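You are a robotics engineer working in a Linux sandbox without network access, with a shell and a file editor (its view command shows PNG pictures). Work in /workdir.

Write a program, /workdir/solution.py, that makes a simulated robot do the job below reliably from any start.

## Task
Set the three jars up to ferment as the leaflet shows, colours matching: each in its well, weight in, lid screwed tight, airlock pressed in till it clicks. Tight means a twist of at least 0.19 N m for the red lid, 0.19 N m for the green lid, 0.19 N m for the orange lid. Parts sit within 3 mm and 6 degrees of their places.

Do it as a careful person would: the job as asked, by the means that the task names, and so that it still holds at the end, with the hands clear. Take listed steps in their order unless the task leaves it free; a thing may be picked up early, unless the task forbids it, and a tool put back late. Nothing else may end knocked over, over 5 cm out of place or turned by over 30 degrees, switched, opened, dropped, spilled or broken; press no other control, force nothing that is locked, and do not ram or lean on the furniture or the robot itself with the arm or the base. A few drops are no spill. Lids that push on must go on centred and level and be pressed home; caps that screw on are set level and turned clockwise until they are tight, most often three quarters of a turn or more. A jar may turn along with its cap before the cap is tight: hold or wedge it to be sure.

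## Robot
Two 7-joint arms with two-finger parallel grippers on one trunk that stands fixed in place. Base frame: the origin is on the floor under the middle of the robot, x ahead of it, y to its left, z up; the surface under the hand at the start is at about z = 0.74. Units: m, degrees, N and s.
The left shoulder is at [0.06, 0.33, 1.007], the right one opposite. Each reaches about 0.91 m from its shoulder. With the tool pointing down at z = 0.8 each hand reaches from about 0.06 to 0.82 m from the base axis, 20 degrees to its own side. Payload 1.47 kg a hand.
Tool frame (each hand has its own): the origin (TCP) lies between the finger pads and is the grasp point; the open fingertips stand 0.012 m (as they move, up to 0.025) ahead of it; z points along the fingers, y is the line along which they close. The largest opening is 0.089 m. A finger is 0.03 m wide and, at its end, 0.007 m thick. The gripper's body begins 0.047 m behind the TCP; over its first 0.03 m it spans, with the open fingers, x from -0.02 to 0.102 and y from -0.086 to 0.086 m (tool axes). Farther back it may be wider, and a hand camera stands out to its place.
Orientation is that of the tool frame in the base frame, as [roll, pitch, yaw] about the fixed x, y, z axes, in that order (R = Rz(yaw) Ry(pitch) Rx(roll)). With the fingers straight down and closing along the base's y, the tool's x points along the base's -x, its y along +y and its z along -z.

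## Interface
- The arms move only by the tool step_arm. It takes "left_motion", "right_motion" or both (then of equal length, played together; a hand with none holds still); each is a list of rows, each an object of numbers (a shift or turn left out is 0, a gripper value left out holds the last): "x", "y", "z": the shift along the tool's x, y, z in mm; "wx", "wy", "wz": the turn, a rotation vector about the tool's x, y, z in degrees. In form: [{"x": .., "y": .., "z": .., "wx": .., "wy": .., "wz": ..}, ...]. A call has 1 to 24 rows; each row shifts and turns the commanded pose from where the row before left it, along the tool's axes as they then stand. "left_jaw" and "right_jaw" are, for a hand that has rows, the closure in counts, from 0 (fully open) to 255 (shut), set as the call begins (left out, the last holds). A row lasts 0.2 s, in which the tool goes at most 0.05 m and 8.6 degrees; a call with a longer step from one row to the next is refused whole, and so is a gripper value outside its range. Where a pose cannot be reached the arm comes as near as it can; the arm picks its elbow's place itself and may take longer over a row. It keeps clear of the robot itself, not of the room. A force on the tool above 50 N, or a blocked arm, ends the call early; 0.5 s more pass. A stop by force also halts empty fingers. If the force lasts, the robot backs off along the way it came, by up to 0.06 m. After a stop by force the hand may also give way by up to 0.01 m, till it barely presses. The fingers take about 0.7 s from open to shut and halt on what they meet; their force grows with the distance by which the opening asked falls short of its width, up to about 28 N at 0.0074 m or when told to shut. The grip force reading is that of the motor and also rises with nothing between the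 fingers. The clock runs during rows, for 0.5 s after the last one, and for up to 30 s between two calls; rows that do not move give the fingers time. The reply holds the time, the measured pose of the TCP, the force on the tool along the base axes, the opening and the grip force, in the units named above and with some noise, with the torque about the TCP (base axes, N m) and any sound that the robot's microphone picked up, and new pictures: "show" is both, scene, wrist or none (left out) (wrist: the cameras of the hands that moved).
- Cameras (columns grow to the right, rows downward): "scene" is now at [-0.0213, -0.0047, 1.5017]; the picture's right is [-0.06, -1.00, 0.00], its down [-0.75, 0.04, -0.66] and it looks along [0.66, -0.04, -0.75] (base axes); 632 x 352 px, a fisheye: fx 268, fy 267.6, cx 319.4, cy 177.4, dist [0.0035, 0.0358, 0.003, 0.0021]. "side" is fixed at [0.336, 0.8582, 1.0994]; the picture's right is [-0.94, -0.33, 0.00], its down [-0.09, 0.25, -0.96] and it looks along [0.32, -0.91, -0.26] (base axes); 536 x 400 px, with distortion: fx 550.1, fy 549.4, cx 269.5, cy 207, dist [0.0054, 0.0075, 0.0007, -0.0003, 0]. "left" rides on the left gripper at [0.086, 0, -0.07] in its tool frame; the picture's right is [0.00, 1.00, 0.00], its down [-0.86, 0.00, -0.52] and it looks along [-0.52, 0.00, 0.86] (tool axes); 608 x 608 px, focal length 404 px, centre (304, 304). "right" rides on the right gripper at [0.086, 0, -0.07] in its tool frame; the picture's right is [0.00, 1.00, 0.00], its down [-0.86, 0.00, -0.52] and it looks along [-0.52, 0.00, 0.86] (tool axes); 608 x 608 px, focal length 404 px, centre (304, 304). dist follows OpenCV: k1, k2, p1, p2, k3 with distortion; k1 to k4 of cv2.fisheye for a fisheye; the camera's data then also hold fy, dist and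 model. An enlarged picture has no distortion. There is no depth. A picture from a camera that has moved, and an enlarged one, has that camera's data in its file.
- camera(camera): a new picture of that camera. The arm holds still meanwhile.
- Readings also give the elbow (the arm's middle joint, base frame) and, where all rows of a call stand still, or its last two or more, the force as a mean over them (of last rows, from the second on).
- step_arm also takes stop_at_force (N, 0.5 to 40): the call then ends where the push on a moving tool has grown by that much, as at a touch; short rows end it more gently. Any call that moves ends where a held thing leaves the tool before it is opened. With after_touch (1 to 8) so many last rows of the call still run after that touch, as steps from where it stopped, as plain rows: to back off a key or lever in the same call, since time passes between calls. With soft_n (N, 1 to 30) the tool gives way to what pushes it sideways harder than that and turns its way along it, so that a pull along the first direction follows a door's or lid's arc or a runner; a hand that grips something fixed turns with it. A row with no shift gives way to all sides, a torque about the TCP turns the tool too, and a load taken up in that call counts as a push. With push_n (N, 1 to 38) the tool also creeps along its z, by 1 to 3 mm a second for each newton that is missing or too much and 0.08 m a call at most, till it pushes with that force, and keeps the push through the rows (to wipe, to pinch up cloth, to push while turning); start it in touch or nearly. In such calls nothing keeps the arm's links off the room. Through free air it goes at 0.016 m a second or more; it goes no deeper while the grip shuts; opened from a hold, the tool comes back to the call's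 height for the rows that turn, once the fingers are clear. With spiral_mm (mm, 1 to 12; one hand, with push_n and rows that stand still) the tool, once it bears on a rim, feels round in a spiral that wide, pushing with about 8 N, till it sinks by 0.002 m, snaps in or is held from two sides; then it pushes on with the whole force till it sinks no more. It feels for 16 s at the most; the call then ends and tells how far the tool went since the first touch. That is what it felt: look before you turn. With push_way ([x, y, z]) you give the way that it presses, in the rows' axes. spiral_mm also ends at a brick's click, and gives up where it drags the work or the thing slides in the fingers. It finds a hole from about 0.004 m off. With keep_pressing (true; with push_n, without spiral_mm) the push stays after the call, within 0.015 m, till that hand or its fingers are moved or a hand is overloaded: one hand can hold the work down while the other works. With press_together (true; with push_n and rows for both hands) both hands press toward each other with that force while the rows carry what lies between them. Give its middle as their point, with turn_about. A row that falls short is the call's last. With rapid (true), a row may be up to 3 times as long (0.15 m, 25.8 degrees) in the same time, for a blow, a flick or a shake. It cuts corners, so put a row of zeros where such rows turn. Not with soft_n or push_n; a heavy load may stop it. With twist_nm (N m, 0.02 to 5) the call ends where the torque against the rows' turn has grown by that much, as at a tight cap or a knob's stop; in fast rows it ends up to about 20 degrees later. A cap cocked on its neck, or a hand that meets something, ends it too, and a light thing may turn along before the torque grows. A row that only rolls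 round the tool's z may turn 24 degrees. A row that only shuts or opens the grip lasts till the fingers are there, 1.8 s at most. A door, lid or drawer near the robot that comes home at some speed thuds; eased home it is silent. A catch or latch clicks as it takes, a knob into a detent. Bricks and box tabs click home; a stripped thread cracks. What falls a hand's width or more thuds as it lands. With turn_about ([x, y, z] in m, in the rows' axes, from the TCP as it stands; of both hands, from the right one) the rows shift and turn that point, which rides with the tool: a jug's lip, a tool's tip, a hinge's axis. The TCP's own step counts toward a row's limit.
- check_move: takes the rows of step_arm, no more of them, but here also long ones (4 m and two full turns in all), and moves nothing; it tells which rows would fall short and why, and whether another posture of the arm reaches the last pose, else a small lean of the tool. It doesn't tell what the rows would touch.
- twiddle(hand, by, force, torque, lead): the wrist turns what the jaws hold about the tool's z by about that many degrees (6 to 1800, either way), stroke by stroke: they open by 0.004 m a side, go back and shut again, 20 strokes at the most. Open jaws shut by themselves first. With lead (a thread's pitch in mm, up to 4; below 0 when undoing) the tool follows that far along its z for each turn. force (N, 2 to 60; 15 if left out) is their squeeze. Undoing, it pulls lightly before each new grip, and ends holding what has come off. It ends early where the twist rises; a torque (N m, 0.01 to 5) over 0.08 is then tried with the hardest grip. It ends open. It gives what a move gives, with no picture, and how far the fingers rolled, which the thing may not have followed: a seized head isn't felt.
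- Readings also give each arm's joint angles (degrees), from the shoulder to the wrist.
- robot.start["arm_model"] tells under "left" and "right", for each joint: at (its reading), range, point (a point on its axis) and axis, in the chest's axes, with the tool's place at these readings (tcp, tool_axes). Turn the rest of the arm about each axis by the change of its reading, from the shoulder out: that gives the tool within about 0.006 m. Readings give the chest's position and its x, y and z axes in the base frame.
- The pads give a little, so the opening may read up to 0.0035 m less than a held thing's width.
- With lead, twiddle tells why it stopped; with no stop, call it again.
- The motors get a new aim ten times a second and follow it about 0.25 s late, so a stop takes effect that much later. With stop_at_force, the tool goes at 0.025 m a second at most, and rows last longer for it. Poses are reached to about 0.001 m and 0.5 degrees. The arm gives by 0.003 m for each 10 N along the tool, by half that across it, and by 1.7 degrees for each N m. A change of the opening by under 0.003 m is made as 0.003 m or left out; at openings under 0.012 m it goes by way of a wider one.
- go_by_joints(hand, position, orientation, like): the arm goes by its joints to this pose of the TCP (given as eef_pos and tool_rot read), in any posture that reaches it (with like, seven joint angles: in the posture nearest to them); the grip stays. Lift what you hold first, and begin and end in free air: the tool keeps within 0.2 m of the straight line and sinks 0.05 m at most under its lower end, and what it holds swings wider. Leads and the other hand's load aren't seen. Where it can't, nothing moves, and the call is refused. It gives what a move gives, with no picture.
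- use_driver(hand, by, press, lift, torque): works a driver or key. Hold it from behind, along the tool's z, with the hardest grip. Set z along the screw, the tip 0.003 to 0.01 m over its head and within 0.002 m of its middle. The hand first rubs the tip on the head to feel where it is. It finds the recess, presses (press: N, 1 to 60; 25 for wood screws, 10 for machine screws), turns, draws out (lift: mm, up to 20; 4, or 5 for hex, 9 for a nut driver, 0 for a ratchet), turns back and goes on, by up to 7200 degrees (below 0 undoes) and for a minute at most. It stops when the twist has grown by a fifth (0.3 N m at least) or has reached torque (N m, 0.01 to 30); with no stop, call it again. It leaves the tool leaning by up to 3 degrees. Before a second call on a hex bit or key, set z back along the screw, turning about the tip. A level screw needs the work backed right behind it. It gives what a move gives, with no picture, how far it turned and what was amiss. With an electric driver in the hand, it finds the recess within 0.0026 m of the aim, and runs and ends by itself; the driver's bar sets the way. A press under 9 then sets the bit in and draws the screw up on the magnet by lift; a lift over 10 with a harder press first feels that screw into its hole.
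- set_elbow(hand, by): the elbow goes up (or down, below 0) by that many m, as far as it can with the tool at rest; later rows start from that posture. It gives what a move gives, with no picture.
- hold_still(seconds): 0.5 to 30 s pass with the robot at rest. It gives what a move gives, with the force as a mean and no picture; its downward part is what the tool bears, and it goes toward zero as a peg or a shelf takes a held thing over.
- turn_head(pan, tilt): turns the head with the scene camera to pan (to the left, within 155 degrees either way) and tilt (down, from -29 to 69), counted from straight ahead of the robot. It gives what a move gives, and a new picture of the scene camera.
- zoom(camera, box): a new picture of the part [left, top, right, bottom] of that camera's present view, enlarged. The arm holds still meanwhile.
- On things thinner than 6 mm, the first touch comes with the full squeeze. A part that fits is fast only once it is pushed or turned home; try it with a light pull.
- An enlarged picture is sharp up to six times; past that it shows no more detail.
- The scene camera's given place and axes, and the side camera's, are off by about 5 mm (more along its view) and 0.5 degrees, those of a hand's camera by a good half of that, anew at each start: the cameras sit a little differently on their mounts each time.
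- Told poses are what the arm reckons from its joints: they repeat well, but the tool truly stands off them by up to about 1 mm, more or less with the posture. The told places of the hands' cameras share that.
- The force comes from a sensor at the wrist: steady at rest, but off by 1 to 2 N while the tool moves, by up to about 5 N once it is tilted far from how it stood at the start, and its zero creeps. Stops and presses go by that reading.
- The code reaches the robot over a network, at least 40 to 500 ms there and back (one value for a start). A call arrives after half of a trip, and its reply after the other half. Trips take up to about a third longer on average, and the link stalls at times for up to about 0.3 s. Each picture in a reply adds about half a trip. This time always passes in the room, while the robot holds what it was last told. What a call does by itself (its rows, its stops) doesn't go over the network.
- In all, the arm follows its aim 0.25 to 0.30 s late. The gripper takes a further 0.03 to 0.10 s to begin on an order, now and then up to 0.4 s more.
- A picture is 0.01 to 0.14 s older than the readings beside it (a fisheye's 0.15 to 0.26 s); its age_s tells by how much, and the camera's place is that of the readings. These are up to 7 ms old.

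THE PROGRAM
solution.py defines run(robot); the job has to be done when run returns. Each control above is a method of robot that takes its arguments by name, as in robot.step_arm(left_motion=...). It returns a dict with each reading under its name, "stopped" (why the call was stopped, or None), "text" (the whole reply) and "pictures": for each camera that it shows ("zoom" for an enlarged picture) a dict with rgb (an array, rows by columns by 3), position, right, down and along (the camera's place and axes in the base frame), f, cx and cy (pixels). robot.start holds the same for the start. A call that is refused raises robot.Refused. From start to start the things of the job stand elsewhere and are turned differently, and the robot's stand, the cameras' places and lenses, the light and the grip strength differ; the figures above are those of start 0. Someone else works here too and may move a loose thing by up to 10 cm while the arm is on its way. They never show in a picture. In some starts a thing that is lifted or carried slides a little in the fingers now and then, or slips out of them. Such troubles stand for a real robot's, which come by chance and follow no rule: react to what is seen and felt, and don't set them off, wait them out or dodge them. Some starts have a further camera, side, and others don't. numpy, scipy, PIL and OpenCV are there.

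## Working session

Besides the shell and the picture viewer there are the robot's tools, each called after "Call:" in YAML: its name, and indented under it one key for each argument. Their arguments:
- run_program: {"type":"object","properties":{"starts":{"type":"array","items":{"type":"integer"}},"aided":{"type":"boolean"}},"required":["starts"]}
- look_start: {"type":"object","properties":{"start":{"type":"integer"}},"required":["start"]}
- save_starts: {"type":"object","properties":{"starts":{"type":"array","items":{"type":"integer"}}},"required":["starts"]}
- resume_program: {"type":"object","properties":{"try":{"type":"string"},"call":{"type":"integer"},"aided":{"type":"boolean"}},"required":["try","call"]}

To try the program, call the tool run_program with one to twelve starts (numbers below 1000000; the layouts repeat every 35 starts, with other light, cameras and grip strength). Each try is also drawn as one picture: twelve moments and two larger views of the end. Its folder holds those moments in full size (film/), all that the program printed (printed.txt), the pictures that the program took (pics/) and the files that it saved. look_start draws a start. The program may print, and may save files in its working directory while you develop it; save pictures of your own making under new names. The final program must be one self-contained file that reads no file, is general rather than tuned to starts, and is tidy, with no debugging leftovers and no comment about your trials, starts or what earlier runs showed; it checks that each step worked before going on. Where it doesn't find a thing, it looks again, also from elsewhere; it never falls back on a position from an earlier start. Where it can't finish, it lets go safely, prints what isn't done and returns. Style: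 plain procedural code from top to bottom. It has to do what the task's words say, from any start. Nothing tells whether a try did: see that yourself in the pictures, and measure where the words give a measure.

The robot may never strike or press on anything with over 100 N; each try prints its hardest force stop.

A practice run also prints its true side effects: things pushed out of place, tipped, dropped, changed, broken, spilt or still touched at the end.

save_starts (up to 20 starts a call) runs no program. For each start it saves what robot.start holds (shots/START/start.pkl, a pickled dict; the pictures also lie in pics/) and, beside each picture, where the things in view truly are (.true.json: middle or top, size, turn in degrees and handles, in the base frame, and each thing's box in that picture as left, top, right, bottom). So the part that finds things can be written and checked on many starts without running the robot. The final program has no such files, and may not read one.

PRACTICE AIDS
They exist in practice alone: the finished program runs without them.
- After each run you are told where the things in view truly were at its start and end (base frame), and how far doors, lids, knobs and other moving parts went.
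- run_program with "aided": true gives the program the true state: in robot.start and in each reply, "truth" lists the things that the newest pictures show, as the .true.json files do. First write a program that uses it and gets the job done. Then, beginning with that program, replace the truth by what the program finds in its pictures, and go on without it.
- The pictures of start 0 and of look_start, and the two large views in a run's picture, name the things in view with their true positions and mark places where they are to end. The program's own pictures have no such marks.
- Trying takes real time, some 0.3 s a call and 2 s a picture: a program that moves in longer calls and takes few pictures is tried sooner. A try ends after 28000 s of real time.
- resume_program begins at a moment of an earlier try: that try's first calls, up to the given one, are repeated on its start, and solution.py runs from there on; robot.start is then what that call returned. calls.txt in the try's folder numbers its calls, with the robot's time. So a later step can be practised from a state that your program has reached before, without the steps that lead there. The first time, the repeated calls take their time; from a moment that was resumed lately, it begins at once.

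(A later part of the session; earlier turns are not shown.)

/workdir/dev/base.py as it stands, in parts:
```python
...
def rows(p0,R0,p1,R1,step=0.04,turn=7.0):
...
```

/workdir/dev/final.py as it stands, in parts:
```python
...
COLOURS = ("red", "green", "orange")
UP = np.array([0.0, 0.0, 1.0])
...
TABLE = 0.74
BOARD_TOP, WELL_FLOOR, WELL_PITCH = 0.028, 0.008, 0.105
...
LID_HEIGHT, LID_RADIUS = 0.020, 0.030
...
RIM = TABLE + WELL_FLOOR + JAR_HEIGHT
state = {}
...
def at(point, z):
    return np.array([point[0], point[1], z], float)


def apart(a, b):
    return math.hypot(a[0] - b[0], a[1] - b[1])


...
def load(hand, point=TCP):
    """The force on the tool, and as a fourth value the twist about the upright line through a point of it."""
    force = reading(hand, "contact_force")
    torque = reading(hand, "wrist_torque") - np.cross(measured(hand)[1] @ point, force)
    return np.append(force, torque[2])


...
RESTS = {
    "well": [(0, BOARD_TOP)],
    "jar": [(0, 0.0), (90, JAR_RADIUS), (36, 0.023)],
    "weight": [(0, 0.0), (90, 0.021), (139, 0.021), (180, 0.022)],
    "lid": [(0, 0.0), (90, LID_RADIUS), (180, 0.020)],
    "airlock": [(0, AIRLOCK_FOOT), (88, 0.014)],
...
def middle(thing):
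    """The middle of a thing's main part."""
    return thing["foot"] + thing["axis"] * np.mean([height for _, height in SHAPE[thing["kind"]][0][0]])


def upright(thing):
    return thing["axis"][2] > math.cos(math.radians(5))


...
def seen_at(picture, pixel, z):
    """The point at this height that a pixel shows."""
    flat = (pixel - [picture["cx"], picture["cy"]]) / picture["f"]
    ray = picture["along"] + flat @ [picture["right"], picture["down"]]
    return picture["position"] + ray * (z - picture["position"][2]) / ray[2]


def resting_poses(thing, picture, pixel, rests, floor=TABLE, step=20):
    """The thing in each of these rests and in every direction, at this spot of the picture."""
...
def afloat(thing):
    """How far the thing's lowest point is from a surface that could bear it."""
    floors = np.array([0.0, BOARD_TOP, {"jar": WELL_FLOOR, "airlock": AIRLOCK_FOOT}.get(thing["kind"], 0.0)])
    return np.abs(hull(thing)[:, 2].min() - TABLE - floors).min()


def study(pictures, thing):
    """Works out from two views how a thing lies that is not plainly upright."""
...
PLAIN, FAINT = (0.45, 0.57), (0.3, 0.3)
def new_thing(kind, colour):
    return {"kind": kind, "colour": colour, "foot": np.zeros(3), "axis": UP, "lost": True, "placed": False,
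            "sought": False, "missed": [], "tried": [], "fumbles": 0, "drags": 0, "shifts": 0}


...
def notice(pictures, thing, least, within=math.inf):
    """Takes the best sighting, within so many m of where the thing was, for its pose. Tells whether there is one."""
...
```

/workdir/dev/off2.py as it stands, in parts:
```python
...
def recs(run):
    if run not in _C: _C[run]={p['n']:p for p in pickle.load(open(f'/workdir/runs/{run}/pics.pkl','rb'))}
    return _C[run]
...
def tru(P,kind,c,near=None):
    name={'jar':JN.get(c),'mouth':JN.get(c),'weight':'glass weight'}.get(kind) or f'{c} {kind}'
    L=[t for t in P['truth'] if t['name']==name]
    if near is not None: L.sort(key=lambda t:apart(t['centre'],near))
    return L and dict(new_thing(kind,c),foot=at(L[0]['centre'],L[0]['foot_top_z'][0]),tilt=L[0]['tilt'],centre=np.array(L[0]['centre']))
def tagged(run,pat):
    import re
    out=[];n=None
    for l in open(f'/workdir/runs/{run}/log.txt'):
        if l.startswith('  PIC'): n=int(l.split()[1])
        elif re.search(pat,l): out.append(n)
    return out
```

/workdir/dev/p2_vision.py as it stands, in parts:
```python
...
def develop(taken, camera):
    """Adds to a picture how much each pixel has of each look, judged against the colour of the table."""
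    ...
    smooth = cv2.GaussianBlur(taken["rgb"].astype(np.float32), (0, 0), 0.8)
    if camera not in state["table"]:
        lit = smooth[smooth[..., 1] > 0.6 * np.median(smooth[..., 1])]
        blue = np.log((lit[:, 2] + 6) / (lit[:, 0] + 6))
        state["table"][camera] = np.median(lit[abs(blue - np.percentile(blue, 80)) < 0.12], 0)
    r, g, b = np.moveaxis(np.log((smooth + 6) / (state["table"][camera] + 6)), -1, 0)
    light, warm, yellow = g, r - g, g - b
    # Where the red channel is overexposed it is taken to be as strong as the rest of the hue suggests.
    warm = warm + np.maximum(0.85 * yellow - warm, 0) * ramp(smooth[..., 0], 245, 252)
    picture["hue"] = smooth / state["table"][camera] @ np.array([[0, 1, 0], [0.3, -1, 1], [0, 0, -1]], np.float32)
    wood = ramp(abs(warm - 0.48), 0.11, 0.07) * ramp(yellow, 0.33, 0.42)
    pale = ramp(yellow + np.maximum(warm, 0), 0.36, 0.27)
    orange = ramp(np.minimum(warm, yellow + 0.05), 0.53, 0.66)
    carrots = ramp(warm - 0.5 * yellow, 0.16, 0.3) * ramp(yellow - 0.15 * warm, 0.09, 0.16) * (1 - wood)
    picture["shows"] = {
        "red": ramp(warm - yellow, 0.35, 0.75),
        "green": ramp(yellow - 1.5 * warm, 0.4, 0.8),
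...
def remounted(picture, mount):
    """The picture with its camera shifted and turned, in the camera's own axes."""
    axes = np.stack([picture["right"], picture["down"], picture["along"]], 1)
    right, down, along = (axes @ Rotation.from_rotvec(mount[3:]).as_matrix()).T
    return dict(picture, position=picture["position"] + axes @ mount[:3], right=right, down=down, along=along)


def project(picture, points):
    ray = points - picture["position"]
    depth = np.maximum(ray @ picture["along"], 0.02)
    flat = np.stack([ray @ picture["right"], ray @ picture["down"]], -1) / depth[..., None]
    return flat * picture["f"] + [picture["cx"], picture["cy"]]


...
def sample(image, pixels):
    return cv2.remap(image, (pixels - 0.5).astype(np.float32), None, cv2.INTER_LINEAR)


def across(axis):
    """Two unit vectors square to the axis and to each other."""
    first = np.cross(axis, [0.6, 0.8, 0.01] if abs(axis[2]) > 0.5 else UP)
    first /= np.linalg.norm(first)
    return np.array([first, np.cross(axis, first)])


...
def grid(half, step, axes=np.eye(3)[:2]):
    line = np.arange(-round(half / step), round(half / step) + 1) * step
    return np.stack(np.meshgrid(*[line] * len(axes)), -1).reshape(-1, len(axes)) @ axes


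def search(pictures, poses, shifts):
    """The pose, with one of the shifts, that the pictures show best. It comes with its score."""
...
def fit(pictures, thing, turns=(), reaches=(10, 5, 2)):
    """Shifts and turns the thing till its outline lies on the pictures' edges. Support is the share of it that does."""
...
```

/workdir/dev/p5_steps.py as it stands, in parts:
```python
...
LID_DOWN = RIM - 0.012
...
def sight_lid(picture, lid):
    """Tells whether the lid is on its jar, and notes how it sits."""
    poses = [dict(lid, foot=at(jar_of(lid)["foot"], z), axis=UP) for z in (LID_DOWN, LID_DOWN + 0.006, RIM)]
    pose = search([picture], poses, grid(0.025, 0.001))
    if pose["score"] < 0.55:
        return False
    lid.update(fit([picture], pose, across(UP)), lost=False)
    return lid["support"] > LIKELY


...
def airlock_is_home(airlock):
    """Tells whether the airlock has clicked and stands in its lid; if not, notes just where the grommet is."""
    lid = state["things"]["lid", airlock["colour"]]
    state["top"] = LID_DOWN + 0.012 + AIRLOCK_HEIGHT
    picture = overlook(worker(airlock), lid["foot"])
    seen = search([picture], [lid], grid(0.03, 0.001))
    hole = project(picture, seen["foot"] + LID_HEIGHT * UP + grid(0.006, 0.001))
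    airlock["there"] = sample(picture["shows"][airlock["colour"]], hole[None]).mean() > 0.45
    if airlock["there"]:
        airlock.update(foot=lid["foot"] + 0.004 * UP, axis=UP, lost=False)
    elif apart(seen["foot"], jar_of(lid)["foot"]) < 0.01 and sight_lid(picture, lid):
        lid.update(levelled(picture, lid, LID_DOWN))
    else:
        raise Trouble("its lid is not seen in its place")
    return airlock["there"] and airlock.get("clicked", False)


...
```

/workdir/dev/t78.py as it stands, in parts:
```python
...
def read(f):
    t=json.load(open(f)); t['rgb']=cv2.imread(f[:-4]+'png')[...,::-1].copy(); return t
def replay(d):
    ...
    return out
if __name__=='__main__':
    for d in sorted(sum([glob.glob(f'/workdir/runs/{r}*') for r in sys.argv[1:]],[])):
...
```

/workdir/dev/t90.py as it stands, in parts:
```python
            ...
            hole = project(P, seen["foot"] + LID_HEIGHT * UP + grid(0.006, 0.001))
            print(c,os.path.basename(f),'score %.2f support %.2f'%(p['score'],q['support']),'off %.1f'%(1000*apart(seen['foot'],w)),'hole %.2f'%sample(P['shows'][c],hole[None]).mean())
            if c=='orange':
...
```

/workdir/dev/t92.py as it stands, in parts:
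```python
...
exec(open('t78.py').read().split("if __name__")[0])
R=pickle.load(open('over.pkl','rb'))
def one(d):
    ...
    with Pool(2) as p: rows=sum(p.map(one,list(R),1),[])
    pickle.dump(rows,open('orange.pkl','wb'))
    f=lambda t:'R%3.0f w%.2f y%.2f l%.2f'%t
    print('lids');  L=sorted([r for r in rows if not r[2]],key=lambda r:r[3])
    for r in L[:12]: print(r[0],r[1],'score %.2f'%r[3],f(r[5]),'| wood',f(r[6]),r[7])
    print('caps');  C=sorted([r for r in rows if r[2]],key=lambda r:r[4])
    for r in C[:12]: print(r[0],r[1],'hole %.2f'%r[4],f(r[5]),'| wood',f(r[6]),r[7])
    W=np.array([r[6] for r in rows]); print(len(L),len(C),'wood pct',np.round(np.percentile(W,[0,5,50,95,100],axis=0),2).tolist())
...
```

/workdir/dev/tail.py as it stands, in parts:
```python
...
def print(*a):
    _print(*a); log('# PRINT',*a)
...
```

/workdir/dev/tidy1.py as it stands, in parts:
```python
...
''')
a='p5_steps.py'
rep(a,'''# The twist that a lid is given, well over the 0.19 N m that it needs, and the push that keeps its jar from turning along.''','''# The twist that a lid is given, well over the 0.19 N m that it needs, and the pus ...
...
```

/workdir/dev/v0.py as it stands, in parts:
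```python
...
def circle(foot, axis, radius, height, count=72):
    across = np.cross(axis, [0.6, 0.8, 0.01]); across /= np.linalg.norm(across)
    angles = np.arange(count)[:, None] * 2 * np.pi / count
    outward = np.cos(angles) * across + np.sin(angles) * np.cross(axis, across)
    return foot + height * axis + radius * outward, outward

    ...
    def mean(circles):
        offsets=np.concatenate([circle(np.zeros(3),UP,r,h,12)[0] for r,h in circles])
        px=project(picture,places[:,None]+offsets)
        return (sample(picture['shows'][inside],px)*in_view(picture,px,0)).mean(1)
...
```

```bash
cd /workdir/dev; cat > t93.py <<'E'
import sys,pickle
args=sys.argv[1:]; sys.argv=sys.argv[:1]
exec(open('t78.py').read().split("if __name__")[0])
R=pickle.load(open('over.pkl','rb')); rows=pickle.load(open('orange.pkl','rb'))
H=np.zeros((500,500))
for d,r in R.items():
    fs=[f for c,f in r['over'] if c=='orange'][-3:]
    for f in fs:
        sm=cv2.GaussianBlur(read(f)['rgb'].astype(np.float32),(0,0),.8)
        rr,g,b=np.moveaxis(np.log((sm+6)/(r['table']['right']+6)),-1,0)
        H+=np.histogram2d((g-b).ravel(),(rr-g).ravel(),500,[[0,1.25],[0,1.25]])[0]
im=cv2.applyColorMap(np.clip(np.log1p(H)*28,0,255).astype(np.uint8),cv2.COLORMAP_VIRIDIS); im=cv2.resize(im,None,fx=2,fy=2,interpolation=cv2.INTER_NEAREST)
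for r in rows:
    if r[5][2]>0.55: cv2.circle(im,(int(r[5][1]*800),int(r[5][2]*800)),2,(0,0,255) if r[2] else (255,255,255),-1)
for v in np.arange(0,1.25,.1):
    cv2.line(im,(int(v*800),0),(int(v*800),999),(90,90,90),1); cv2.line(im,(0,int(v*800)),(999,int(v*800)),(90,90,90),1)
    cv2.putText(im,'%.1f'%v,(int(v*800)+2,12),0,.4,(255,255,255)); cv2.putText(im,'%.1f'%v,(2,int(v*800)+12),0,.4,(255,255,255))
cv2.imwrite('m1.png',im)
C=sorted([r for r in rows if r[2] and r[5][2]>.55],key=lambda r:r[4])
for r in C[:10]: print(r[0],r[1],'hole %.2f'%r[4],np.round(r[5],2))
E
python3 t93.py
```

```text
046_start29 185 hole 0.19 [141.5   0.8   0.6  -0.5]
073_start6010 631 hole 0.37 [254.6   0.6   0.7   0. ]
073_start6010 635 hole 0.52 [254.2   0.6   0.7   0. ]
051_start2119 574 hole 0.56 [223.4   0.6   0.6  -0. ]
046_start20 648 hole 0.63 [210.8   0.6   0.7  -0.1]
046_start20 627 hole 0.64 [231.4   0.6   0.7   0. ]
064_start4000 687 hole 0.71 [229.4   0.6   0.7  -0. ]
051_start2107 584 hole 0.78 [226.9   0.6   0.8  -0.1]
050_start1029 626 hole 0.81 [217.1   0.6   0.8  -0. ]
050_start1029 603 hole 0.82 [202.5   0.6   0.8  -0.1]
```

View /workdir/dev/m1.png

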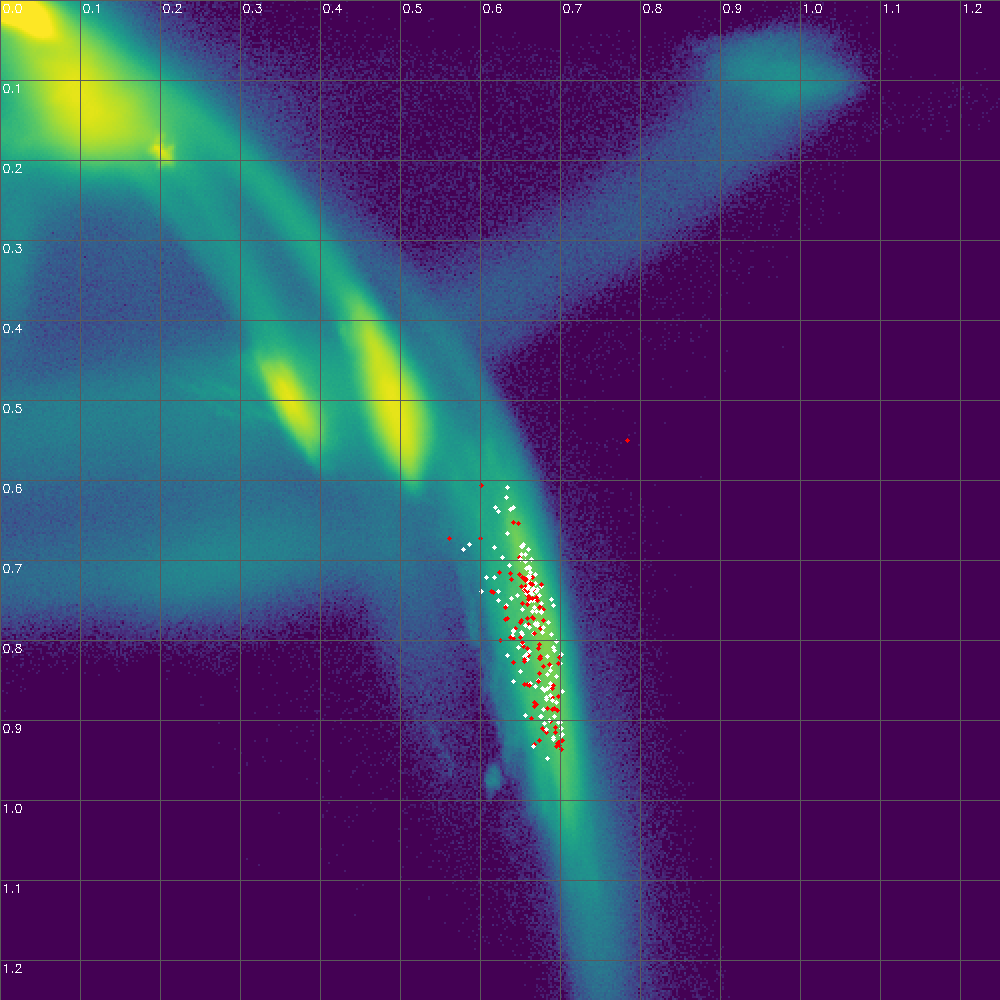

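```bash
cd /workdir/dev; sed -i 's/np.maximum(0.85 \* yellow - warm, 0)/np.maximum(0.95 * yellow - warm, 0)/' p2_vision.py; cat > t94.py <<'E'
import sys,pickle
from multiprocessing import Pool
args=sys.argv[1:]; sys.argv=sys.argv[:1]
exec(open('t78.py').read().split("if __name__")[0])
R=pickle.load(open('over.pkl','rb'))
def one(d):
    r=R[d]; state.update(table=r['table'],mount=r['mount']); rows=[]
    for c,f in r['over']:
        T=read(f); P=remounted(develop(T,'right'),r['mount']['right']); w=r['wells'][c]
        lid=new_thing('lid',c); poses=[dict(lid,foot=at(w,z),axis=UP) for z in (LID_DOWN,LID_DOWN+.006,RIM)]
        p=search([P],poses,grid(.025,.001)); q=fit([P],p,across(UP)); seen=search([P],poses[:1],grid(.03,.001))
        hole = project(P, seen["foot"] + LID_HEIGHT * UP + grid(0.006, 0.001))
        rows.append((os.path.basename(d),os.path.basename(f)[:3],c,p['score'],q['support'],float(sample(P['shows'][c],hole[None]).mean()),T['position'][2],apart(seen['foot'],w)))
    return rows
if __name__=='__main__':
    with Pool(2) as p: rows=sum(p.map(one,list(R),1),[])
    pickle.dump(rows,open('lids.pkl','wb'))
    for c in COLOURS:
        for name,sel in (('low',lambda r:r[6]<1.05),('high',lambda r:r[6]>=1.05)):
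            A=np.array([r[3:6] for r in rows if r[2]==c and sel(r)])
            print(c,name,len(A),'score hist',np.histogram(A[:,0],np.arange(0,1.05,.05))[0].tolist(),'\n     hole hist',np.histogram(A[:,2],np.arange(0,1.1,.1))[0].tolist())
    for r in rows:
        if (r[6]<1.05 and .25<r[3]<.62) or (r[6]>=1.05 and .02<r[5]<.7): print(r[:3],np.round(r[3:],2).tolist())
E
export OMP_NUM_THREADS=1 OPENBLAS_NUM_THREADS=1; time python3 t94.py | cut -c1-170 | head -70
```

```text
red low 147 score hist [0, 13, 63, 0, 0, 0, 0, 0, 0, 0, 0, 0, 0, 0, 0, 0, 9, 62, 0, 0] 
     hole hist [78, 67, 2, 0, 0, 0, 0, 0, 0, 0]
red high 178 score hist [0, 0, 0, 0, 0, 0, 0, 0, 0, 7, 99, 0, 0, 0, 0, 0, 41, 31, 0, 0] 
     hole hist [72, 0, 0, 0, 0, 0, 0, 0, 0, 106]
green low 355 score hist [0, 170, 113, 1, 0, 0, 0, 0, 0, 0, 0, 0, 0, 0, 0, 3, 22, 46, 0, 0] 
     hole hist [273, 73, 8, 1, 0, 0, 0, 0, 0, 0]
green high 175 score hist [0, 0, 0, 0, 0, 0, 0, 0, 0, 16, 86, 0, 0, 0, 0, 5, 35, 33, 0, 0] 
     hole hist [73, 0, 0, 0, 0, 0, 0, 0, 0, 102]
orange low 338 score hist [15, 218, 23, 11, 0, 0, 0, 0, 0, 0, 0, 0, 0, 3, 2, 6, 45, 15, 0, 0] 
     hole hist [217, 108, 13, 0, 0, 0, 0, 0, 0, 0]
orange high 175 score hist [0, 0, 0, 0, 0, 0, 0, 3, 8, 51, 41, 1, 1, 3, 7, 18, 42, 0, 0, 0] 
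     hole hist [72, 0, 0, 0, 0, 1, 2, 2, 10, 88]
('046_start20', '627', 'orange') [0.39, 0.5, 0.64, 1.07, 0.0]
('046_start20', '648', 'orange') [0.38, 0.46, 0.63, 1.07, 0.0]
('051_start2119', '574', 'orange') [0.38, 0.04, 0.56, 1.07, 0.0]
real	1m0.822s
user	1m52.076s
sys	0m3.413s
```

```bash
cd /workdir/dev; python3 - <<'E'
s=open('p5_steps.py').read()
for a,b in (('if pose["score"] < 0.55:\n        return False\n    lid.update','if pose["score"] < 0.4:\n        return False\n    lid.update'),('hole[None]).mean() > 0.45','hole[None]).mean() > 0.3')):
    assert s.count(a)==1; s=s.replace(a,b)
open('p5_steps.py','w').write(s)
E
cat > t95.py <<'E'
import sys,pickle
sys.argv=sys.argv[:1]
exec(open('t78.py').read().split("if __name__")[0])
np.set_printoptions(precision=4,suppress=True)
d='/workdir/runs/073_start6011'; replay(d)
pic=lambda n:remounted(develop(read(f'{d}/pics/{n:03d}_right.json'),'right'),state['mount']['right'])
def show(t,p): print(t,'mid',middle(p),'axis',np.round(p['axis'],2),'score %.2f'%p['score'],'support %.2f'%p.get('support',-1))
for a,b,c in ((301,303,305),(318,320,322),(381,383,385),(403,405,407),(420,422,424),(483,485,487),(505,507,509),(528,530,532),(227,230,232),(230,232,234)):
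    th=new_thing('weight','orange'); P=pic(a); th['foot']=seen_at(P,np.array([304.,304]),TABLE)
    ok=notice([P],th,FAINT,.16); print(a,ok); 
    if not ok: continue
    show('  notice',th); show('  fit',fit([P],th)); Ps=[pic(b),pic(c)]; show('  study',study(Ps,th))
    if a==301:
        pixel=project(Ps[0],middle(th))
        for rest in RESTS['weight']:
            pose=search(Ps,resting_poses(th,Ps[0],pixel,[rest],TABLE,10),grid(.012,.001)); show(f'    {rest}',pose)
            for turns in ((),across(pose['axis'])): f=search(Ps,[fit(Ps,pose,turns,(12,8,5,2))],np.zeros((1,3))); show('       fitted afloat %.4f'%afloat(f),f)
E
python3 t95.py; sed -n '275,300p' ../runs/073_start6011/calls.txt | tr '\n' ';'
```

```text
301 True
  notice mid [ 0.5556 -0.0536  0.757 ] axis [ 0.  0. -1.] score 0.76 support -1.00
  fit mid [ 0.555  -0.0541  0.755 ] axis [ 0.  0. -1.] score 0.76 support 1.00
  study mid [ 0.5544 -0.0546  0.7504] axis [0. 0. 1.] score 0.82 support 0.76
    (0, 0.0) mid [ 0.553  -0.0559  0.745 ] axis [0. 0. 1.] score 0.72 support -1.00
       fitted afloat 0.0054 mid [ 0.5545 -0.0546  0.7504] axis [0. 0. 1.] score 0.82 support 0.75
       fitted afloat 0.0029 mid [ 0.5545 -0.0543  0.7502] axis [0.03 0.12 0.99] score 0.70 support 0.82
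    (90, 0.021) mid [ 0.5591 -0.0582  0.761 ] axis [ 0.34 -0.94  0.  ] score 0.41 support -1.00
       fitted afloat 0.0154 mid [ 0.5576 -0.0657  0.7451] axis [ 0.34 -0.94  0.  ] score 0.37 support 0.12
       fitted afloat 0.0093 mid [ 0.5542 -0.055   0.749 ] axis [-0.06 -0.38 -0.92] score 0.65 support 0.69
    (139, 0.021) mid [ 0.5566 -0.0525  0.7572] axis [-0.5  -0.42 -0.75] score 0.68 support -1.00
       fitted afloat 0.0077 mid [ 0.5545 -0.0545  0.7497] axis [-0.5  -0.42 -0.75] score 0.64 support 0.56
       fitted afloat 0.0087 mid [ 0.5544 -0.0545  0.7496] axis [-0.33 -0.29 -0.9 ] score 0.70 support 0.82
    (180, 0.022) mid [ 0.5556 -0.0536  0.757 ] axis [ 0.  0. -1.] score 0.71 support -1.00
       fitted afloat 0.0065 mid [ 0.5545 -0.0546  0.7505] axis [ 0.  0. -1.] score 0.70 support 0.74
       fitted afloat 0.0076 mid [ 0.5545 -0.0544  0.7501] axis [-0.03 -0.12 -0.99] score 0.71 support 0.82
318 True
  notice mid [ 0.5547 -0.0507  0.757 ] axis [ 0.  0. -1.] score 0.78 support -1.00
  fit mid [ 0.5541 -0.0514  0.7544] axis [ 0.  0. -1.] score 0.78 support 0.96
  study mid [ 0.5545 -0.0532  0.7524] axis [0. 0. 1.] score 0.85 support 0.79
381 True
  notice mid [ 0.5566 -0.0526  0.757 ] axis [ 0.  0. -1.] score 0.76 support -1.00
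  fit mid [ 0.5557 -0.0527  0.7541] axis [ 0.  0. -1.] score 0.76 support 0.90
  study mid [ 0.5562 -0.0535  0.7525] axis [0. 0. 1.] score 0.85 support 0.81
403 True
  notice mid [ 0.5583 -0.0153  0.757 ] axis [ 0.  0. -1.] score 0.77 support -1.00
  fit mid [ 0.5572 -0.0164  0.7527] axis [ 0.  0. -1.] score 0.77 support 0.82
  study mid [ 0.5577 -0.0161  0.7548] axis [0. 0. 1.] score 0.89 support 0.75
420 True
  notice mid [ 0.5575 -0.0147  0.757 ] axis [ 0.  0. -1.] score 0.76 support -1.00
  fit mid [ 0.5571 -0.0155  0.755 ] axis [ 0.  0. -1.] score 0.76 support 0.99
  study mid [ 0.5575 -0.017   0.7532] axis [0. 0. 1.] score 0.87 support 0.87
483 True
  notice mid [ 0.557 -0.015  0.757] axis [ 0.  0. -1.] score 0.77 support -1.00
  fit mid [ 0.5561 -0.0159  0.7538] axis [ 0.  0. -1.] score 0.77 support 0.89
  study mid [ 0.5568 -0.0169  0.7522] axis [0. 0. 1.] score 0.85 support 0.86
505 True
  notice mid [0.5478 0.02   0.757 ] axis [ 0.  0. -1.] score 0.77 support -1.00
  fit mid [0.5467 0.0195 0.7532] axis [ 0.  0. -1.] score 0.77 support 0.81
  study mid [0.5477 0.0206 0.757 ] axis [ 0.  0. -1.] score 0.77 support 0.66
528 True
  notice mid [0.4706 0.1422 0.745 ] axis [0. 0. 1.] score 0.84 support -1.00
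  fit mid [0.4711 0.1416 0.7459] axis [0. 0. 1.] score 0.84 support 0.42
  study mid [0.4734 0.1444 0.7573] axis [-0.11 -0.65 -0.75] score 0.77 support 0.55
227 False
230 True
  notice mid [0.487  0.1527 0.7572] axis [ 0.33 -0.57 -0.75] score 0.77 support -1.00
  fit mid [0.4859 0.1531 0.7537] axis [ 0.33 -0.57 -0.75] score 0.77 support 0.54
  study mid [0.4869 0.1493 0.7504] axis [0. 0. 1.] score 0.82 support 0.44
275 499.5 s step_arm;276 499.6 s camera;277 501.4 s step_arm;278 501.5 s camera;279 502.8 s step_arm;280 502.9 s camera;281 504.1 s step_arm;282 504.2 s camera;283 507.6 s step_arm;284 512.2 s step_arm;285 512.3 s camera;286 513.2 s step_arm;287 514.9 s step_arm;288 516.5 s step_arm;289 518.0 s step_arm;290 520.0 s step_arm;291 522.0 s step_arm;292 522.1 s camera;293 524.8 s step_arm;294 524.9 s camera;295 528.5 s step_arm;296 529.6 s turn_head;297 529.7 s zoom;298 529.9 s zoom;299 531.9 s turn_head;300 532.0 s zoom;
```

```bash
cd /workdir/dev; grep -l "study(" *.py | tr '\n' ' '; echo; for f in $(grep -l "study(" t*.py | tail -4); do echo "== $f"; head -c 1500 $f; done; echo; cat logger.py | head -60
```

```text
final.py final_051.py final_069.py final_073.py final_before_tidy.py old_p2.py p2_vision.py p3_finding.py t14.py t67.py t95.py 
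== t14.py
from off import *
ims=[];n=[]; t0=time.time()
for r in R12:
    P=opened(r)
    for i,p in enumerate(P[:-1]):
        w=p['tag'].split()
        if w[0]!='fallen' or P[i+1]['tag']!=p['tag']: continue
        kind=w[-1]; c={'beet':'red','bean':'green','glass':None}.get(w[1],w[1]); pic=dev(r,p); pic2=dev(r,P[i+1])
        t=truth(p,kind,c,pic['position'])
        if not t: continue
        others=[truth(p,k,cc) for k in('jar','lid','airlock') for cc in COLOURS if (k,cc)!=(kind,c)]; others=[o for o in others if o and o['tilt']<3]
        F=sorted(sightings(pic,T(kind,c),others),key=lambda f:-f['score']+apart(middle(f),t['centre']))
        if not F: print(r,i,p['tag'],'none',t['tilt']); continue
        f=F[0]; g=study([pic,pic2] if in_view(pic2,project(pic2,middle(f)),60) and kind!='jar' else [pic],f); tl=lambda f:math.degrees(math.acos(np.clip(f['axis'][2],-1,1))); hd=lambda f:math.degrees(math.atan2(f['axis'][1],f['axis'][0]))
        H={'jar':.054,'weight':.011,'lid':.010,'airlock':.0415}[kind]
        print(r[4:],i,p['tag'][7:],'true',t['tilt'],'| %.0f %.0f %.2f sup %.2f'%(tl(f),hd(f),f['score'],fit([pic],f)['support']),((f['foot']+H*f['axis']-t['centre'])*1000).round(),'| %.0f %.0f %.2f %.2f'%(tl(g),hd(g),g['score'],g.get('support',0)),((g['foot']+H*g['axis']-t['centre'])*1000).round(),[round(x['score'],2) for x in F[1:]])
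        if t['tilt']>3:
            u,v=project(pic,t['centre']); ims.append(cv2.getRectSubPix(draw(pic,[g]),(260,260),(float(u),float(v)))); n.append(r== t67.py
exec(open('/workdir/dev/off2.py').read())
import multiprocessing as mp, re, inspect as _i
SRC=open('/workdir/dev/p2_vision.py').read(); i=SRC.index('def study('); SRC=SRC[i:]
def variant(half):
    g=dict(globals()); exec(SRC.replace('grid(0.012, 0.001)',f'grid({half}, 0.001)'),g); return g['study']
V=[study]
def one(job):
    run,n,c=job; ns=sorted(recs(run)); k=ns.index(n)
    try: A=pic(run,ns[k-1]); B=pic(run,n)
    except Exception as e: return None
    th=state['things']['jar',c]; T=[t for t in B['truth'] or [] if t['name']==JN[c]]
    if not T: return None
    out=f'{run} {n} {c} true tilt {T[0]["tilt"]} '
    for f in V:
        t0=time.process_time(); p=f([A,B],th); e=np.linalg.norm(p['foot']+p['axis']*0.054-T[0]['centre'])*1000
        out+=f'| err {e:5.1f} tilt {math.degrees(math.acos(min(1,p["axis"][2]))):3.0f} sc {p["score"]:.2f} sup {p.get("support",0):.2f} {time.process_time()-t0:.1f}s '
    return out
if __name__=='__main__':
    jobs=[]
    for d in sorted(glob.glob('/workdir/runs/0*_start*')):
        run=os.path.basename(d)
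        if int(run[:3])<26 or not os.path.exists(d+'/pics.pkl') or not os.path.exists(d+'/log.txt'): continue
        for c in COLOURS: jobs+=[(run,n,c) for n in tagged(run,rf'^# study {c} jar') if n]
    print(len(jobs))
    with mp.Pool(min(8,os.cpu_count())) as pool:
        for r in pool.imap(one,jobs):
            if r: print(r)
== t95.py
import sys,pickle
sys.argv=sys.argv[:1]
exec(open('t78.py').read().split("if __name__")[0])
np.set_printoptions(precision=4,suppress=True)
d='/workdir/runs/073_start6011'; replay(d)
pic=lambda n:remounted(develop(read(f'{d}/pics/{n:03d}_right.json'),'right'),state['mount']['right'])
def show(t,p): print(t,'mid',middle(p),'axis',np.round(p['axis'],2),'score %.2f'%p['score'],'support %.2f'%p.get('support',-1))
for a,b,c in ((301,303,305),(318,320,322),(381,383,385),(403,405,407),(420,422,424),(483,485,487),(505,507,509),(528,530,532),(227,230,232),(230,232,234)):
    th=new_thing('weight','orange'); P=pic(a); th['foot']=seen_at(P,np.array([304.,304]),TABLE)
    ok=notice([P],th,FAINT,.16); print(a,ok); 
    if not ok: continue
    show('  notice',th); show('  fit',fit([P],th)); Ps=[pic(b),pic(c)]; show('  study',study(Ps,th))
    if a==301:
        pixel=project(Ps[0],middle(th))
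        for rest in RESTS['weight']:
            pose=search(Ps,resting_poses(th,Ps[0],pixel,[rest],TABLE,10),grid(.012,.001)); show(f'    {rest}',pose)
            for turns in ((),across(pose['axis'])): f=search(Ps,[fit(Ps,pose,turns,(12,8,5,2))],np.zeros((1,3))); show('       fitted afloat %.4f'%afloat(f),f)



# ---- development only
import pickle, os
np.set_printoptions(precision=4,suppress=True,linewidth=200)
LOGF=open('log.txt','w'); PICS=[]
def log(*a): LOGF.write(' '.join(map(str,a))+'\n'); LOGF.flush()
class Proxy:
    def __init__(s,r): s.r=r; s.start=r.start; s.Refused=r.Refused; s.n=0; s.truth=r.start.get('truth')
    def __getattr__(s,name):
        def f(**kw):
            s.n+=1
            try: r=getattr(s.r,name)(**kw)
            except Exception as e: log(s.n,name,'REFUSED',e); raise
            if r.get('truth'): s.truth=r['truth']
            h=kw.get('hand') or ('left' if 'left_motion' in kw else 'right' if 'right_motion' in kw else None)
            ex=[l[:260].replace("the commanded pose now lies on the row's line, as far along as the tool got",'') for l in r['text'].split('\n') if not l.startswith(('left_','right_','chest','head','t:','stops so far')) and 'joints allow' not in l and 'times; it has' not in l]
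            j=lambda v:' '.join(map(str,v))
            if h and h+'_eef_pos' in r: log(s.n,r['t'],h[0],j(r[h+'_eef_pos']),'|',j(r[h+'_tool_rot']),'F',j(r[h+'_contact_force']),'T',j(r[h+'_wrist_torque']),'g',r[h+'_finger_gap'],'q',j(int(x) for x in r[h+'_joint angles']),*ex)
            elif name!='camera': log(s.n,name,*ex)
            return r
        return f
def true(name,near=None):
    c=[t for t in state['robot'].truth if t['name']==name]
    if near is not None: c.sort(key=lambda t:apart(t['centre'],near))
    return c[0]
def logtruth(*names):
    for t in state['robot'].truth:
        if any(n in t['name'] for n in names): log('   TRUE',t['name'],t['centre'],t['yaw'],t['tilt'],t['foot_top_z'])
```

```bash
cd /workdir/dev; cat off2.py; sed -n '60,140p' logger.py | grep -n "study" ; grep -c "^# study .* weight" ../runs/*/log.txt | grep -v ":0" | wc -l; cat ../runs/*/log.txt | grep "^# study" | awk '{print $4}' | sort | uniq -c; cat tail.py
```

```text
import sys,time,collections,pickle,os,json,glob,copy; sys.path.insert(0,'/workdir/dev')
for f in ('p1_motion','p2_vision','p3_finding','p4_handling','p5_steps'): exec(open(f'/workdir/dev/{f}.py').read())
from data import sheet,JN
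np.set_printoptions(precision=4,suppress=True,linewidth=200)
_C={}
def recs(run):
    if run not in _C: _C[run]={p['n']:p for p in pickle.load(open(f'/workdir/runs/{run}/pics.pkl','rb'))}
    return _C[run]
def pic(run,n):
    p=recs(run)[n]; h=p['hand']; f=sorted(glob.glob(f'/workdir/runs/{run}/pics/*_{h}.json'),key=lambda x:int(os.path.basename(x).split('_')[0]))
    f=[x for x in f if int(os.path.basename(x).split('_')[0])>0]
    k=[m for m,q in recs(run).items() if q['hand']==h].index(n)
    t=json.load(open(f[k])); t['rgb']=cv2.imread(f[k][:-4]+'png')[...,::-1].copy()
    state.update(table={h:p['table']},things=copy.deepcopy(p['things']),wells=copy.deepcopy(p['wells']),reading=p['reading'],held=None,fixtures=[])
    P=remounted(develop(t,h),p['mount']); P['rgb']=t['rgb']; P['truth']=p['truth']; P['hand']=h
    return P
def draw(P,things,gain=1.3,parts=None):
    im=cv2.convertScaleAbs(P['rgb'],alpha=gain)
    for t in things:
        for prof,_ in parts or SHAPE[t['kind']]:
            h=cv2.convexHull(np.round((project(P,surface(t,prof))-0.5)*16).astype(np.int32)); cv2.polylines(im,[h],True,(255,255,0),1,cv2.LINE_AA,4)
    return im
def tru(P,kind,c,near=None):
    name={'jar':JN.get(c),'mouth':JN.get(c),'weight':'glass weight'}.get(kind) or f'{c} {kind}'
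    L=[t for t in P['truth'] if t['name']==name]
    if near is not None: L.sort(key=lambda t:apart(t['centre'],near))
    return L and dict(new_thing(kind,c),foot=at(L[0]['centre'],L[0]['foot_top_z'][0]),tilt=L[0]['tilt'],centre=np.array(L[0]['centre']))
def tagged(run,pat):
    import re
    out=[];n=None
    for l in open(f'/workdir/runs/{run}/log.txt'):
        if l.startswith('  PIC'): n=int(l.split()[1])
        elif re.search(pat,l): out.append(n)
    return out
9
    139 airlock
    123 jar
     27 lid
     28 weight


JN={'red':'beet jar','green':'bean jar','orange':'carrot jar'}
import copy, time
def tstr(thing):
    T=state['robot'].truth
    if not T: return ''
    k=thing['kind']; name={'jar':JN[thing['colour']],'mouth':JN[thing['colour']],'weight':'glass weight'}.get(k) or f"{thing['colour']} {k}"
    c=sorted([t for t in T if t['name']==name],key=lambda t:apart(t['centre'],thing['foot']))
    if not c: return 'TRUE unseen'
    H={'jar':0.108,'mouth':0.108,'weight':0.022,'lid':0.020,'airlock':0.083}[k]
    return f"err {np.round((thing['foot']+thing['axis']*H/2-c[0]['centre'])*1000,1)} true tilt {c[0]['tilt']} z {c[0]['foot_top_z'][0]}"
def dstr(t):
    return f"{t['colour']} {t['kind']} {np.round(t['foot'],4)} tilt {math.degrees(math.acos(min(1,t['axis'][2]))):.1f} sc {t.get('score',0):.2f} sup {t.get('support',0):.2f} "+(tstr(t) if t['kind']!='well' else '')
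def hook(name,after=None,before=None):
    f=globals()[name]
    def g(*a,**k):
        if before: before(*a,**k)
        r=f(*a,**k)
        if after: after(r,*a,**k)
        return r
    globals()[name]=g
def keep(r,hand):
    PICS.append(dict(n=state['robot'].n,fixtures=list(state['fixtures']),top=state['top'],hand=hand,mount=state['mount'][hand].copy(),table=state['table'][hand],truth=state['robot'].truth,things=copy.deepcopy(state['things']),wells=copy.deepcopy(state['wells']),reading={k:v for k,v in state['reading'].items() if k.startswith(hand)}))
    log('  PIC',state['robot'].n,hand)
hook('photograph',keep)
hook('survey',lambda r:[log('# survey',dstr(t),'LOST'*t['lost']) for t in [*state['wells'].values(),*state['things'].values()]])
hook('calibrate',lambda r,h:(log('# mount',h,np.round(state['mount'][h]*1000,1),'shift',state['head shift'],[w['foot'] for w in state['wells'].values()]),logtruth('board') if state['robot'].truth else 0))
hook('find_stand',lambda r:[log('# stand',dstr(state['things']['airlock',c])) for c in COLOURS])
hook('locate',lambda r,h,t:log('# locate',h,r,dstr(t)))
hook('study',lambda r,p,t:log('# study',dstr(r),r['axis']))
hook('pick',lambda r,t,g:log('# picked',dstr(t)),lambda t,g:log('# grip',t['colour'],t['kind'],g['hand'],'off %.0f lean %.0f cost %.0f'%(g['heading']-bearing(g['hand'],g['tcp']),g['lean'],g['cost']),'direct' if g['direct'] else 'RELAY'))
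_fit=fit; SUP=[]
def fit(*a,**k):
    r=_fit(*a,**k); SUP.append(r['support']); return r
hook('inspect',lambda r,h,t:log('# inspect',np.round(r[0]*1000,1),'lean %.1f best %.2f'%(r[1],max(SUP)),tstr(as_held(h,t))),lambda h,t:SUP.clear())
hook('drag_clear',lambda r,t:log('# dragged',dstr(t)))
hook('put_down',lambda r,h,t:log('# put down',dstr(t)))
hook('recover',None,lambda:log('# RECOVER'))
hook('tighten',lambda r,*a:log('# tighten',r,np.round((np.array(TW[2::2])-TW[0])[:,3],2).tolist(),'F',np.round((TW[-1]-TW[0])[:3],1)),lambda *a:TW.clear())
TW=[]
hook('load',lambda r,*a:TW.append(r))
hook('press',lambda r,h,z,m,d:log('# press',m,'clicks',state['clicks'],np.round((TW[-1]-z)[:3],1),len(TW),'z %.4f'%place_of(h)[2]),lambda *a:TW.clear())
hook('refind',lambda r,p,t,*a:log('  refind',dstr(r)) if t['kind']!='well' else 0)
def _look(f):
    def g(t):
        r=f(t); log('# LOOK',f.__name__,r,dstr(t) if r or t.get('there') else t['colour']); return r
    return g
STEPS=tuple((k,c,_look(a),b,e) for k,c,a,b,e in STEPS)
_print=print
def print(*a):
    _print(*a); log('# PRINT',*a)
_run=run
def run(robot):
    t0=time.time()
    try: _run(Proxy(robot))
    except Exception as e:
        import traceback; _print('CRASH',repr(e)[:300],[(f.name,f.lineno) for f in traceback.extract_tb(e.__traceback__)][-6:])
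    finally:
        pickle.dump(PICS,open('pics.pkl','wb')); _print('calls',state['robot'].n,'t',state['reading']['t'],'real %.0f cpu %.0f'%(time.time()-t0,time.process_time()))
```

```bash
cd /workdir/dev; cat > t96.py <<'E'
exec(open('/workdir/dev/off2.py').read())
import multiprocessing as mp
def cands(pictures,thing):
    pixel,found=project(pictures[0],middle(thing)),[]
    spreads=(0.012,0.036) if thing['kind']=='jar' else (0.012,)
    for floor,rest,spread in itertools.product((TABLE,TABLE+BOARD_TOP),RESTS[thing['kind']],spreads):
        pose=search(pictures,resting_poses(thing,pictures[0],pixel,[rest],floor,10),grid(spread,0.001))
        found.append(dict(pose,mode=0,support=0,afl=0.0,rest=rest,floor=floor))
        for m,turns in ((1,()),(2,across(pose['axis']))):
            f=search(pictures,[fit(pictures,pose,turns,(12,8,5,2))],np.zeros((1,3)))
            found.append(dict(f,mode=m,afl=afloat(f),rest=rest,floor=floor))
    return [{k:f[k] for k in ('kind','colour','foot','axis','score','support','mode','afl','rest','floor')} for f in found]
def one(job):
    run,n,c,kind=job; ns=sorted(recs(run)); k=ns.index(n)
    try: A=pic(run,ns[k-1]); B=pic(run,n)
    except Exception as e: return None
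    th=state['things'][kind,c]
    if not B['truth']: return None
    T=tru(B,kind,c,middle(th))
    if not T: return None
    return job,T['centre'],T['tilt'],cands([A,B],th)
if __name__=='__main__':
    jobs=[]
    for d in sorted(glob.glob('/workdir/runs/0*_start*')):
        run=os.path.basename(d)
        if int(run[:3])<26 or not os.path.exists(d+'/pics.pkl') or not os.path.exists(d+'/log.txt'): continue
        for c in COLOURS:
            for kind in ('weight','lid','airlock'): jobs+=[(run,n,c,kind) for n in tagged(run,rf'^# study {c} {kind}') if n]
    print(len(jobs))
    with mp.Pool(2) as pool: R=[r for r in pool.imap(one,jobs) if r]
    print(len(R),collections.Counter(r[0][3] for r in R)); pickle.dump(R,open('studies.pkl','wb'))
E
export OMP_NUM_THREADS=1 OPENBLAS_NUM_THREADS=1; time python3 t96.py
```

```text
191
191 Counter({'airlock': 138, 'lid': 27, 'weight': 26})
real	1m38.780s
user	3m8.203s
sys	0m2.063s
```

```bash
cd /workdir/dev; cat > t97.py <<'E'
import sys,pickle,os
sys.argv=sys.argv[:1]
exec(open('t78.py').read().split("if __name__")[0])
exec(open('t96.py').read().split('def one')[0].split('as mp\n')[1])
R=pickle.load(open('studies.pkl','rb'))
if not os.path.exists('studies2.pkl'):
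    d='/workdir/runs/073_start6011'; replay(d); X=[]
    pic=lambda n:remounted(develop(read(f'{d}/pics/{n:03d}_right.json'),'right'),state['mount']['right'])
    for a,b,c,tilt in ((301,303,305,180),(318,320,322,180),(381,383,385,180),(403,405,407,180),(420,422,424,180),(483,485,487,180),(505,507,509,180),(230,232,234,139)):
        th=new_thing('weight','orange'); P=pic(a); th['foot']=seen_at(P,np.array([304.,304]),TABLE); notice([P],th,FAINT,.16)
        X.append((('6011',a,'orange','weight'),th['foot']+.011*th['axis'],tilt,cands([pic(b),pic(c)],th)))
    pickle.dump(X,open('studies2.pkl','wb'))
R+=pickle.load(open('studies2.pkl','rb'))
H={'weight':.011,'lid':.010,'airlock':.0415}
tilt=lambda p:math.degrees(math.acos(np.clip(p['axis'][2],-1,1)))
def choose(C,prior=1.0,k=20,tol=.003,flat=0):
    def merit(p):
        s=p['score']*(prior if upright(p) else 1)
        if p['mode']==0: return s
        return s+.3*p['support']-.04*(p['mode']==2)-k*max(p['afl']-tol,0)
    return max(C,key=merit)
for name,kw in (('now',{}),('noprior',dict(prior=.85)),('k40',dict(k=40)),('k40 noprior',dict(k=40,prior=.85)),('k30 .9',dict(k=30,prior=.9)),('k60',dict(k=60)),('k60 noprior',dict(k=60,prior=.85))):
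    bad=collections.defaultdict(list) if 0 else {k:[] for k in H}; errs={k:[] for k in H}
    for job,centre,tt,C in R:
        p=choose(C,**kw); e=np.linalg.norm(p['foot']+H[job[3]]*p['axis']-centre)*1000; errs[job[3]].append(e)
        if abs(tilt(p)-tt)>20: bad[job[3]].append(f'{job[0][-6:]}:{job[1]}:{tt:.0f}>{tilt(p):.0f}')
    print(name,{k:(len(bad[k]),round(float(np.median(errs[k])),1),int(np.sum(np.array(errs[k])>6))) for k in H},bad['weight'],bad['lid'])
print(sorted((r[0][3][0],r[2]) for r in R if r[0][3]!='airlock'))
E
python3 t97.py
```

```text
now {'weight': (16, 2.3, 14), 'lid': (2, 1.1, 3), 'airlock': (3, 2.0, 16)} ['art155:133:64>116', 'art155:148:64>116', 'art155:178:64>116', 'art155:194:64>116', 'art155:209:64>116', 'art155:225:64>116', 'art155:240:64>116', 'art155:8:64>116', 'art155:23:64>116', '6011:301:180>0', '6011:318:180>0', '6011:381:180>0', '6011:403:180>0', '6011:420:180>0', '6011:483:180>0', '6011:230:139>0'] ['tart50:232:37>180', 'tart50:372:85>180']
noprior {'weight': (11, 2.3, 10), 'lid': (2, 1.1, 3), 'airlock': (3, 2.0, 17)} ['art155:133:64>116', 'art155:148:64>116', 'art155:178:64>116', 'art155:194:64>116', 'art155:209:64>116', 'art155:225:64>116', 'art155:240:64>116', 'art155:8:64>116', 'art155:23:64>116', '6011:301:180>8', '6011:230:139>40'] ['tart50:232:37>180', 'tart50:372:85>180']
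k40 {'weight': (14, 2.3, 12), 'lid': (2, 1.1, 3), 'airlock': (3, 2.0, 15)} ['art155:133:64>116', 'art155:148:64>116', 'art155:178:64>116', 'art155:194:64>116', 'art155:209:64>116', 'art155:225:64>116', 'art155:240:64>116', 'art155:8:64>116', 'art155:23:64>116', '6011:301:180>0', '6011:318:180>0', '6011:381:180>0', '6011:483:180>4', '6011:230:139>0'] ['tart50:232:37>180', 'tart50:372:85>180']
k40 noprior {'weight': (11, 2.3, 10), 'lid': (2, 1.1, 3), 'airlock': (3, 2.0, 16)} ['art155:133:64>116', 'art155:148:64>116', 'art155:178:64>116', 'art155:194:64>116', 'art155:209:64>116', 'art155:225:64>116', 'art155:240:64>116', 'art155:8:64>116', 'art155:23:64>116', '6011:301:180>8', '6011:230:139>40'] ['tart50:232:37>180', 'tart50:372:85>180']
k30 .9 {'weight': (11, 2.3, 10), 'lid': (2, 1.1, 3), 'airlock': (3, 2.0, 15)} ['art155:133:64>116', 'art155:148:64>116', 'art155:178:64>116', 'art155:194:64>116', 'art155:209:64>116', 'art155:225:64>116', 'art155:240:64>116', 'art155:8:64>116', 'art155:23:64>116', '6011:301:180>8', '6011:230:139>40'] ['tart50:232:37>180', 'tart50:372:85>180']
k60 {'weight': (12, 2.3, 10), 'lid': (2, 1.1, 3), 'airlock': (3, 2.0, 13)} ['art155:133:64>116', 'art155:148:64>116', 'art155:178:64>116', 'art155:194:64>116', 'art155:209:64>116', 'art155:225:64>116', 'art155:240:64>116', 'art155:8:64>116', 'art155:23:64>116', '6011:301:180>8', '6011:483:180>4', '6011:230:139>0'] ['tart50:232:37>180', 'tart50:372:85>180']
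k60 noprior {'weight': (11, 2.3, 10), 'lid': (2, 1.1, 3), 'airlock': (3, 2.0, 14)} ['art155:133:64>116', 'art155:148:64>116', 'art155:178:64>116', 'art155:194:64>116', 'art155:209:64>116', 'art155:225:64>116', 'art155:240:64>116', 'art155:8:64>116', 'art155:23:64>116', '6011:301:180>8', '6011:230:139>40'] ['tart50:232:37>180', 'tart50:372:85>180']
[('l', 0), ('l', 37), ('l', 85), ('l', 90), ('l', 90), ('l', 90), ('l', 90), ('l', 90), ('l', 90), ('l', 147), ('l', 160), ('l', 180), ('l', 180), ('l', 180), ('l', 180), ('l', 180), ('l', 180), ('l', 180), ('l', 180), ('l', 180), ('l', 180), ('l', 180), ('l', 180), ('l', 180), ('l', 180), ('l', 180), ('l', 180), ('w', 0), ('w', 46), ('w', 46), ('w', 64), ('w', 64), ('w', 64), ('w', 64), ('w', 64), ('w', 64), ('w', 64), ('w', 64), ('w', 64), ('w', 64), ('w', 64), ('w', 64), ('w', 64), ('w', 64), ('w', 64), ('w', 96), ('w', 139), ('w', 139), ('w', 139), ('w', 139), ('w', 139), ('w', 139), ('w', 180), ('w', 180), ('w', 180), ('w', 180), ('w', 180), ('w', 180), ('w', 180), ('w', 180), ('w', 180)]
```

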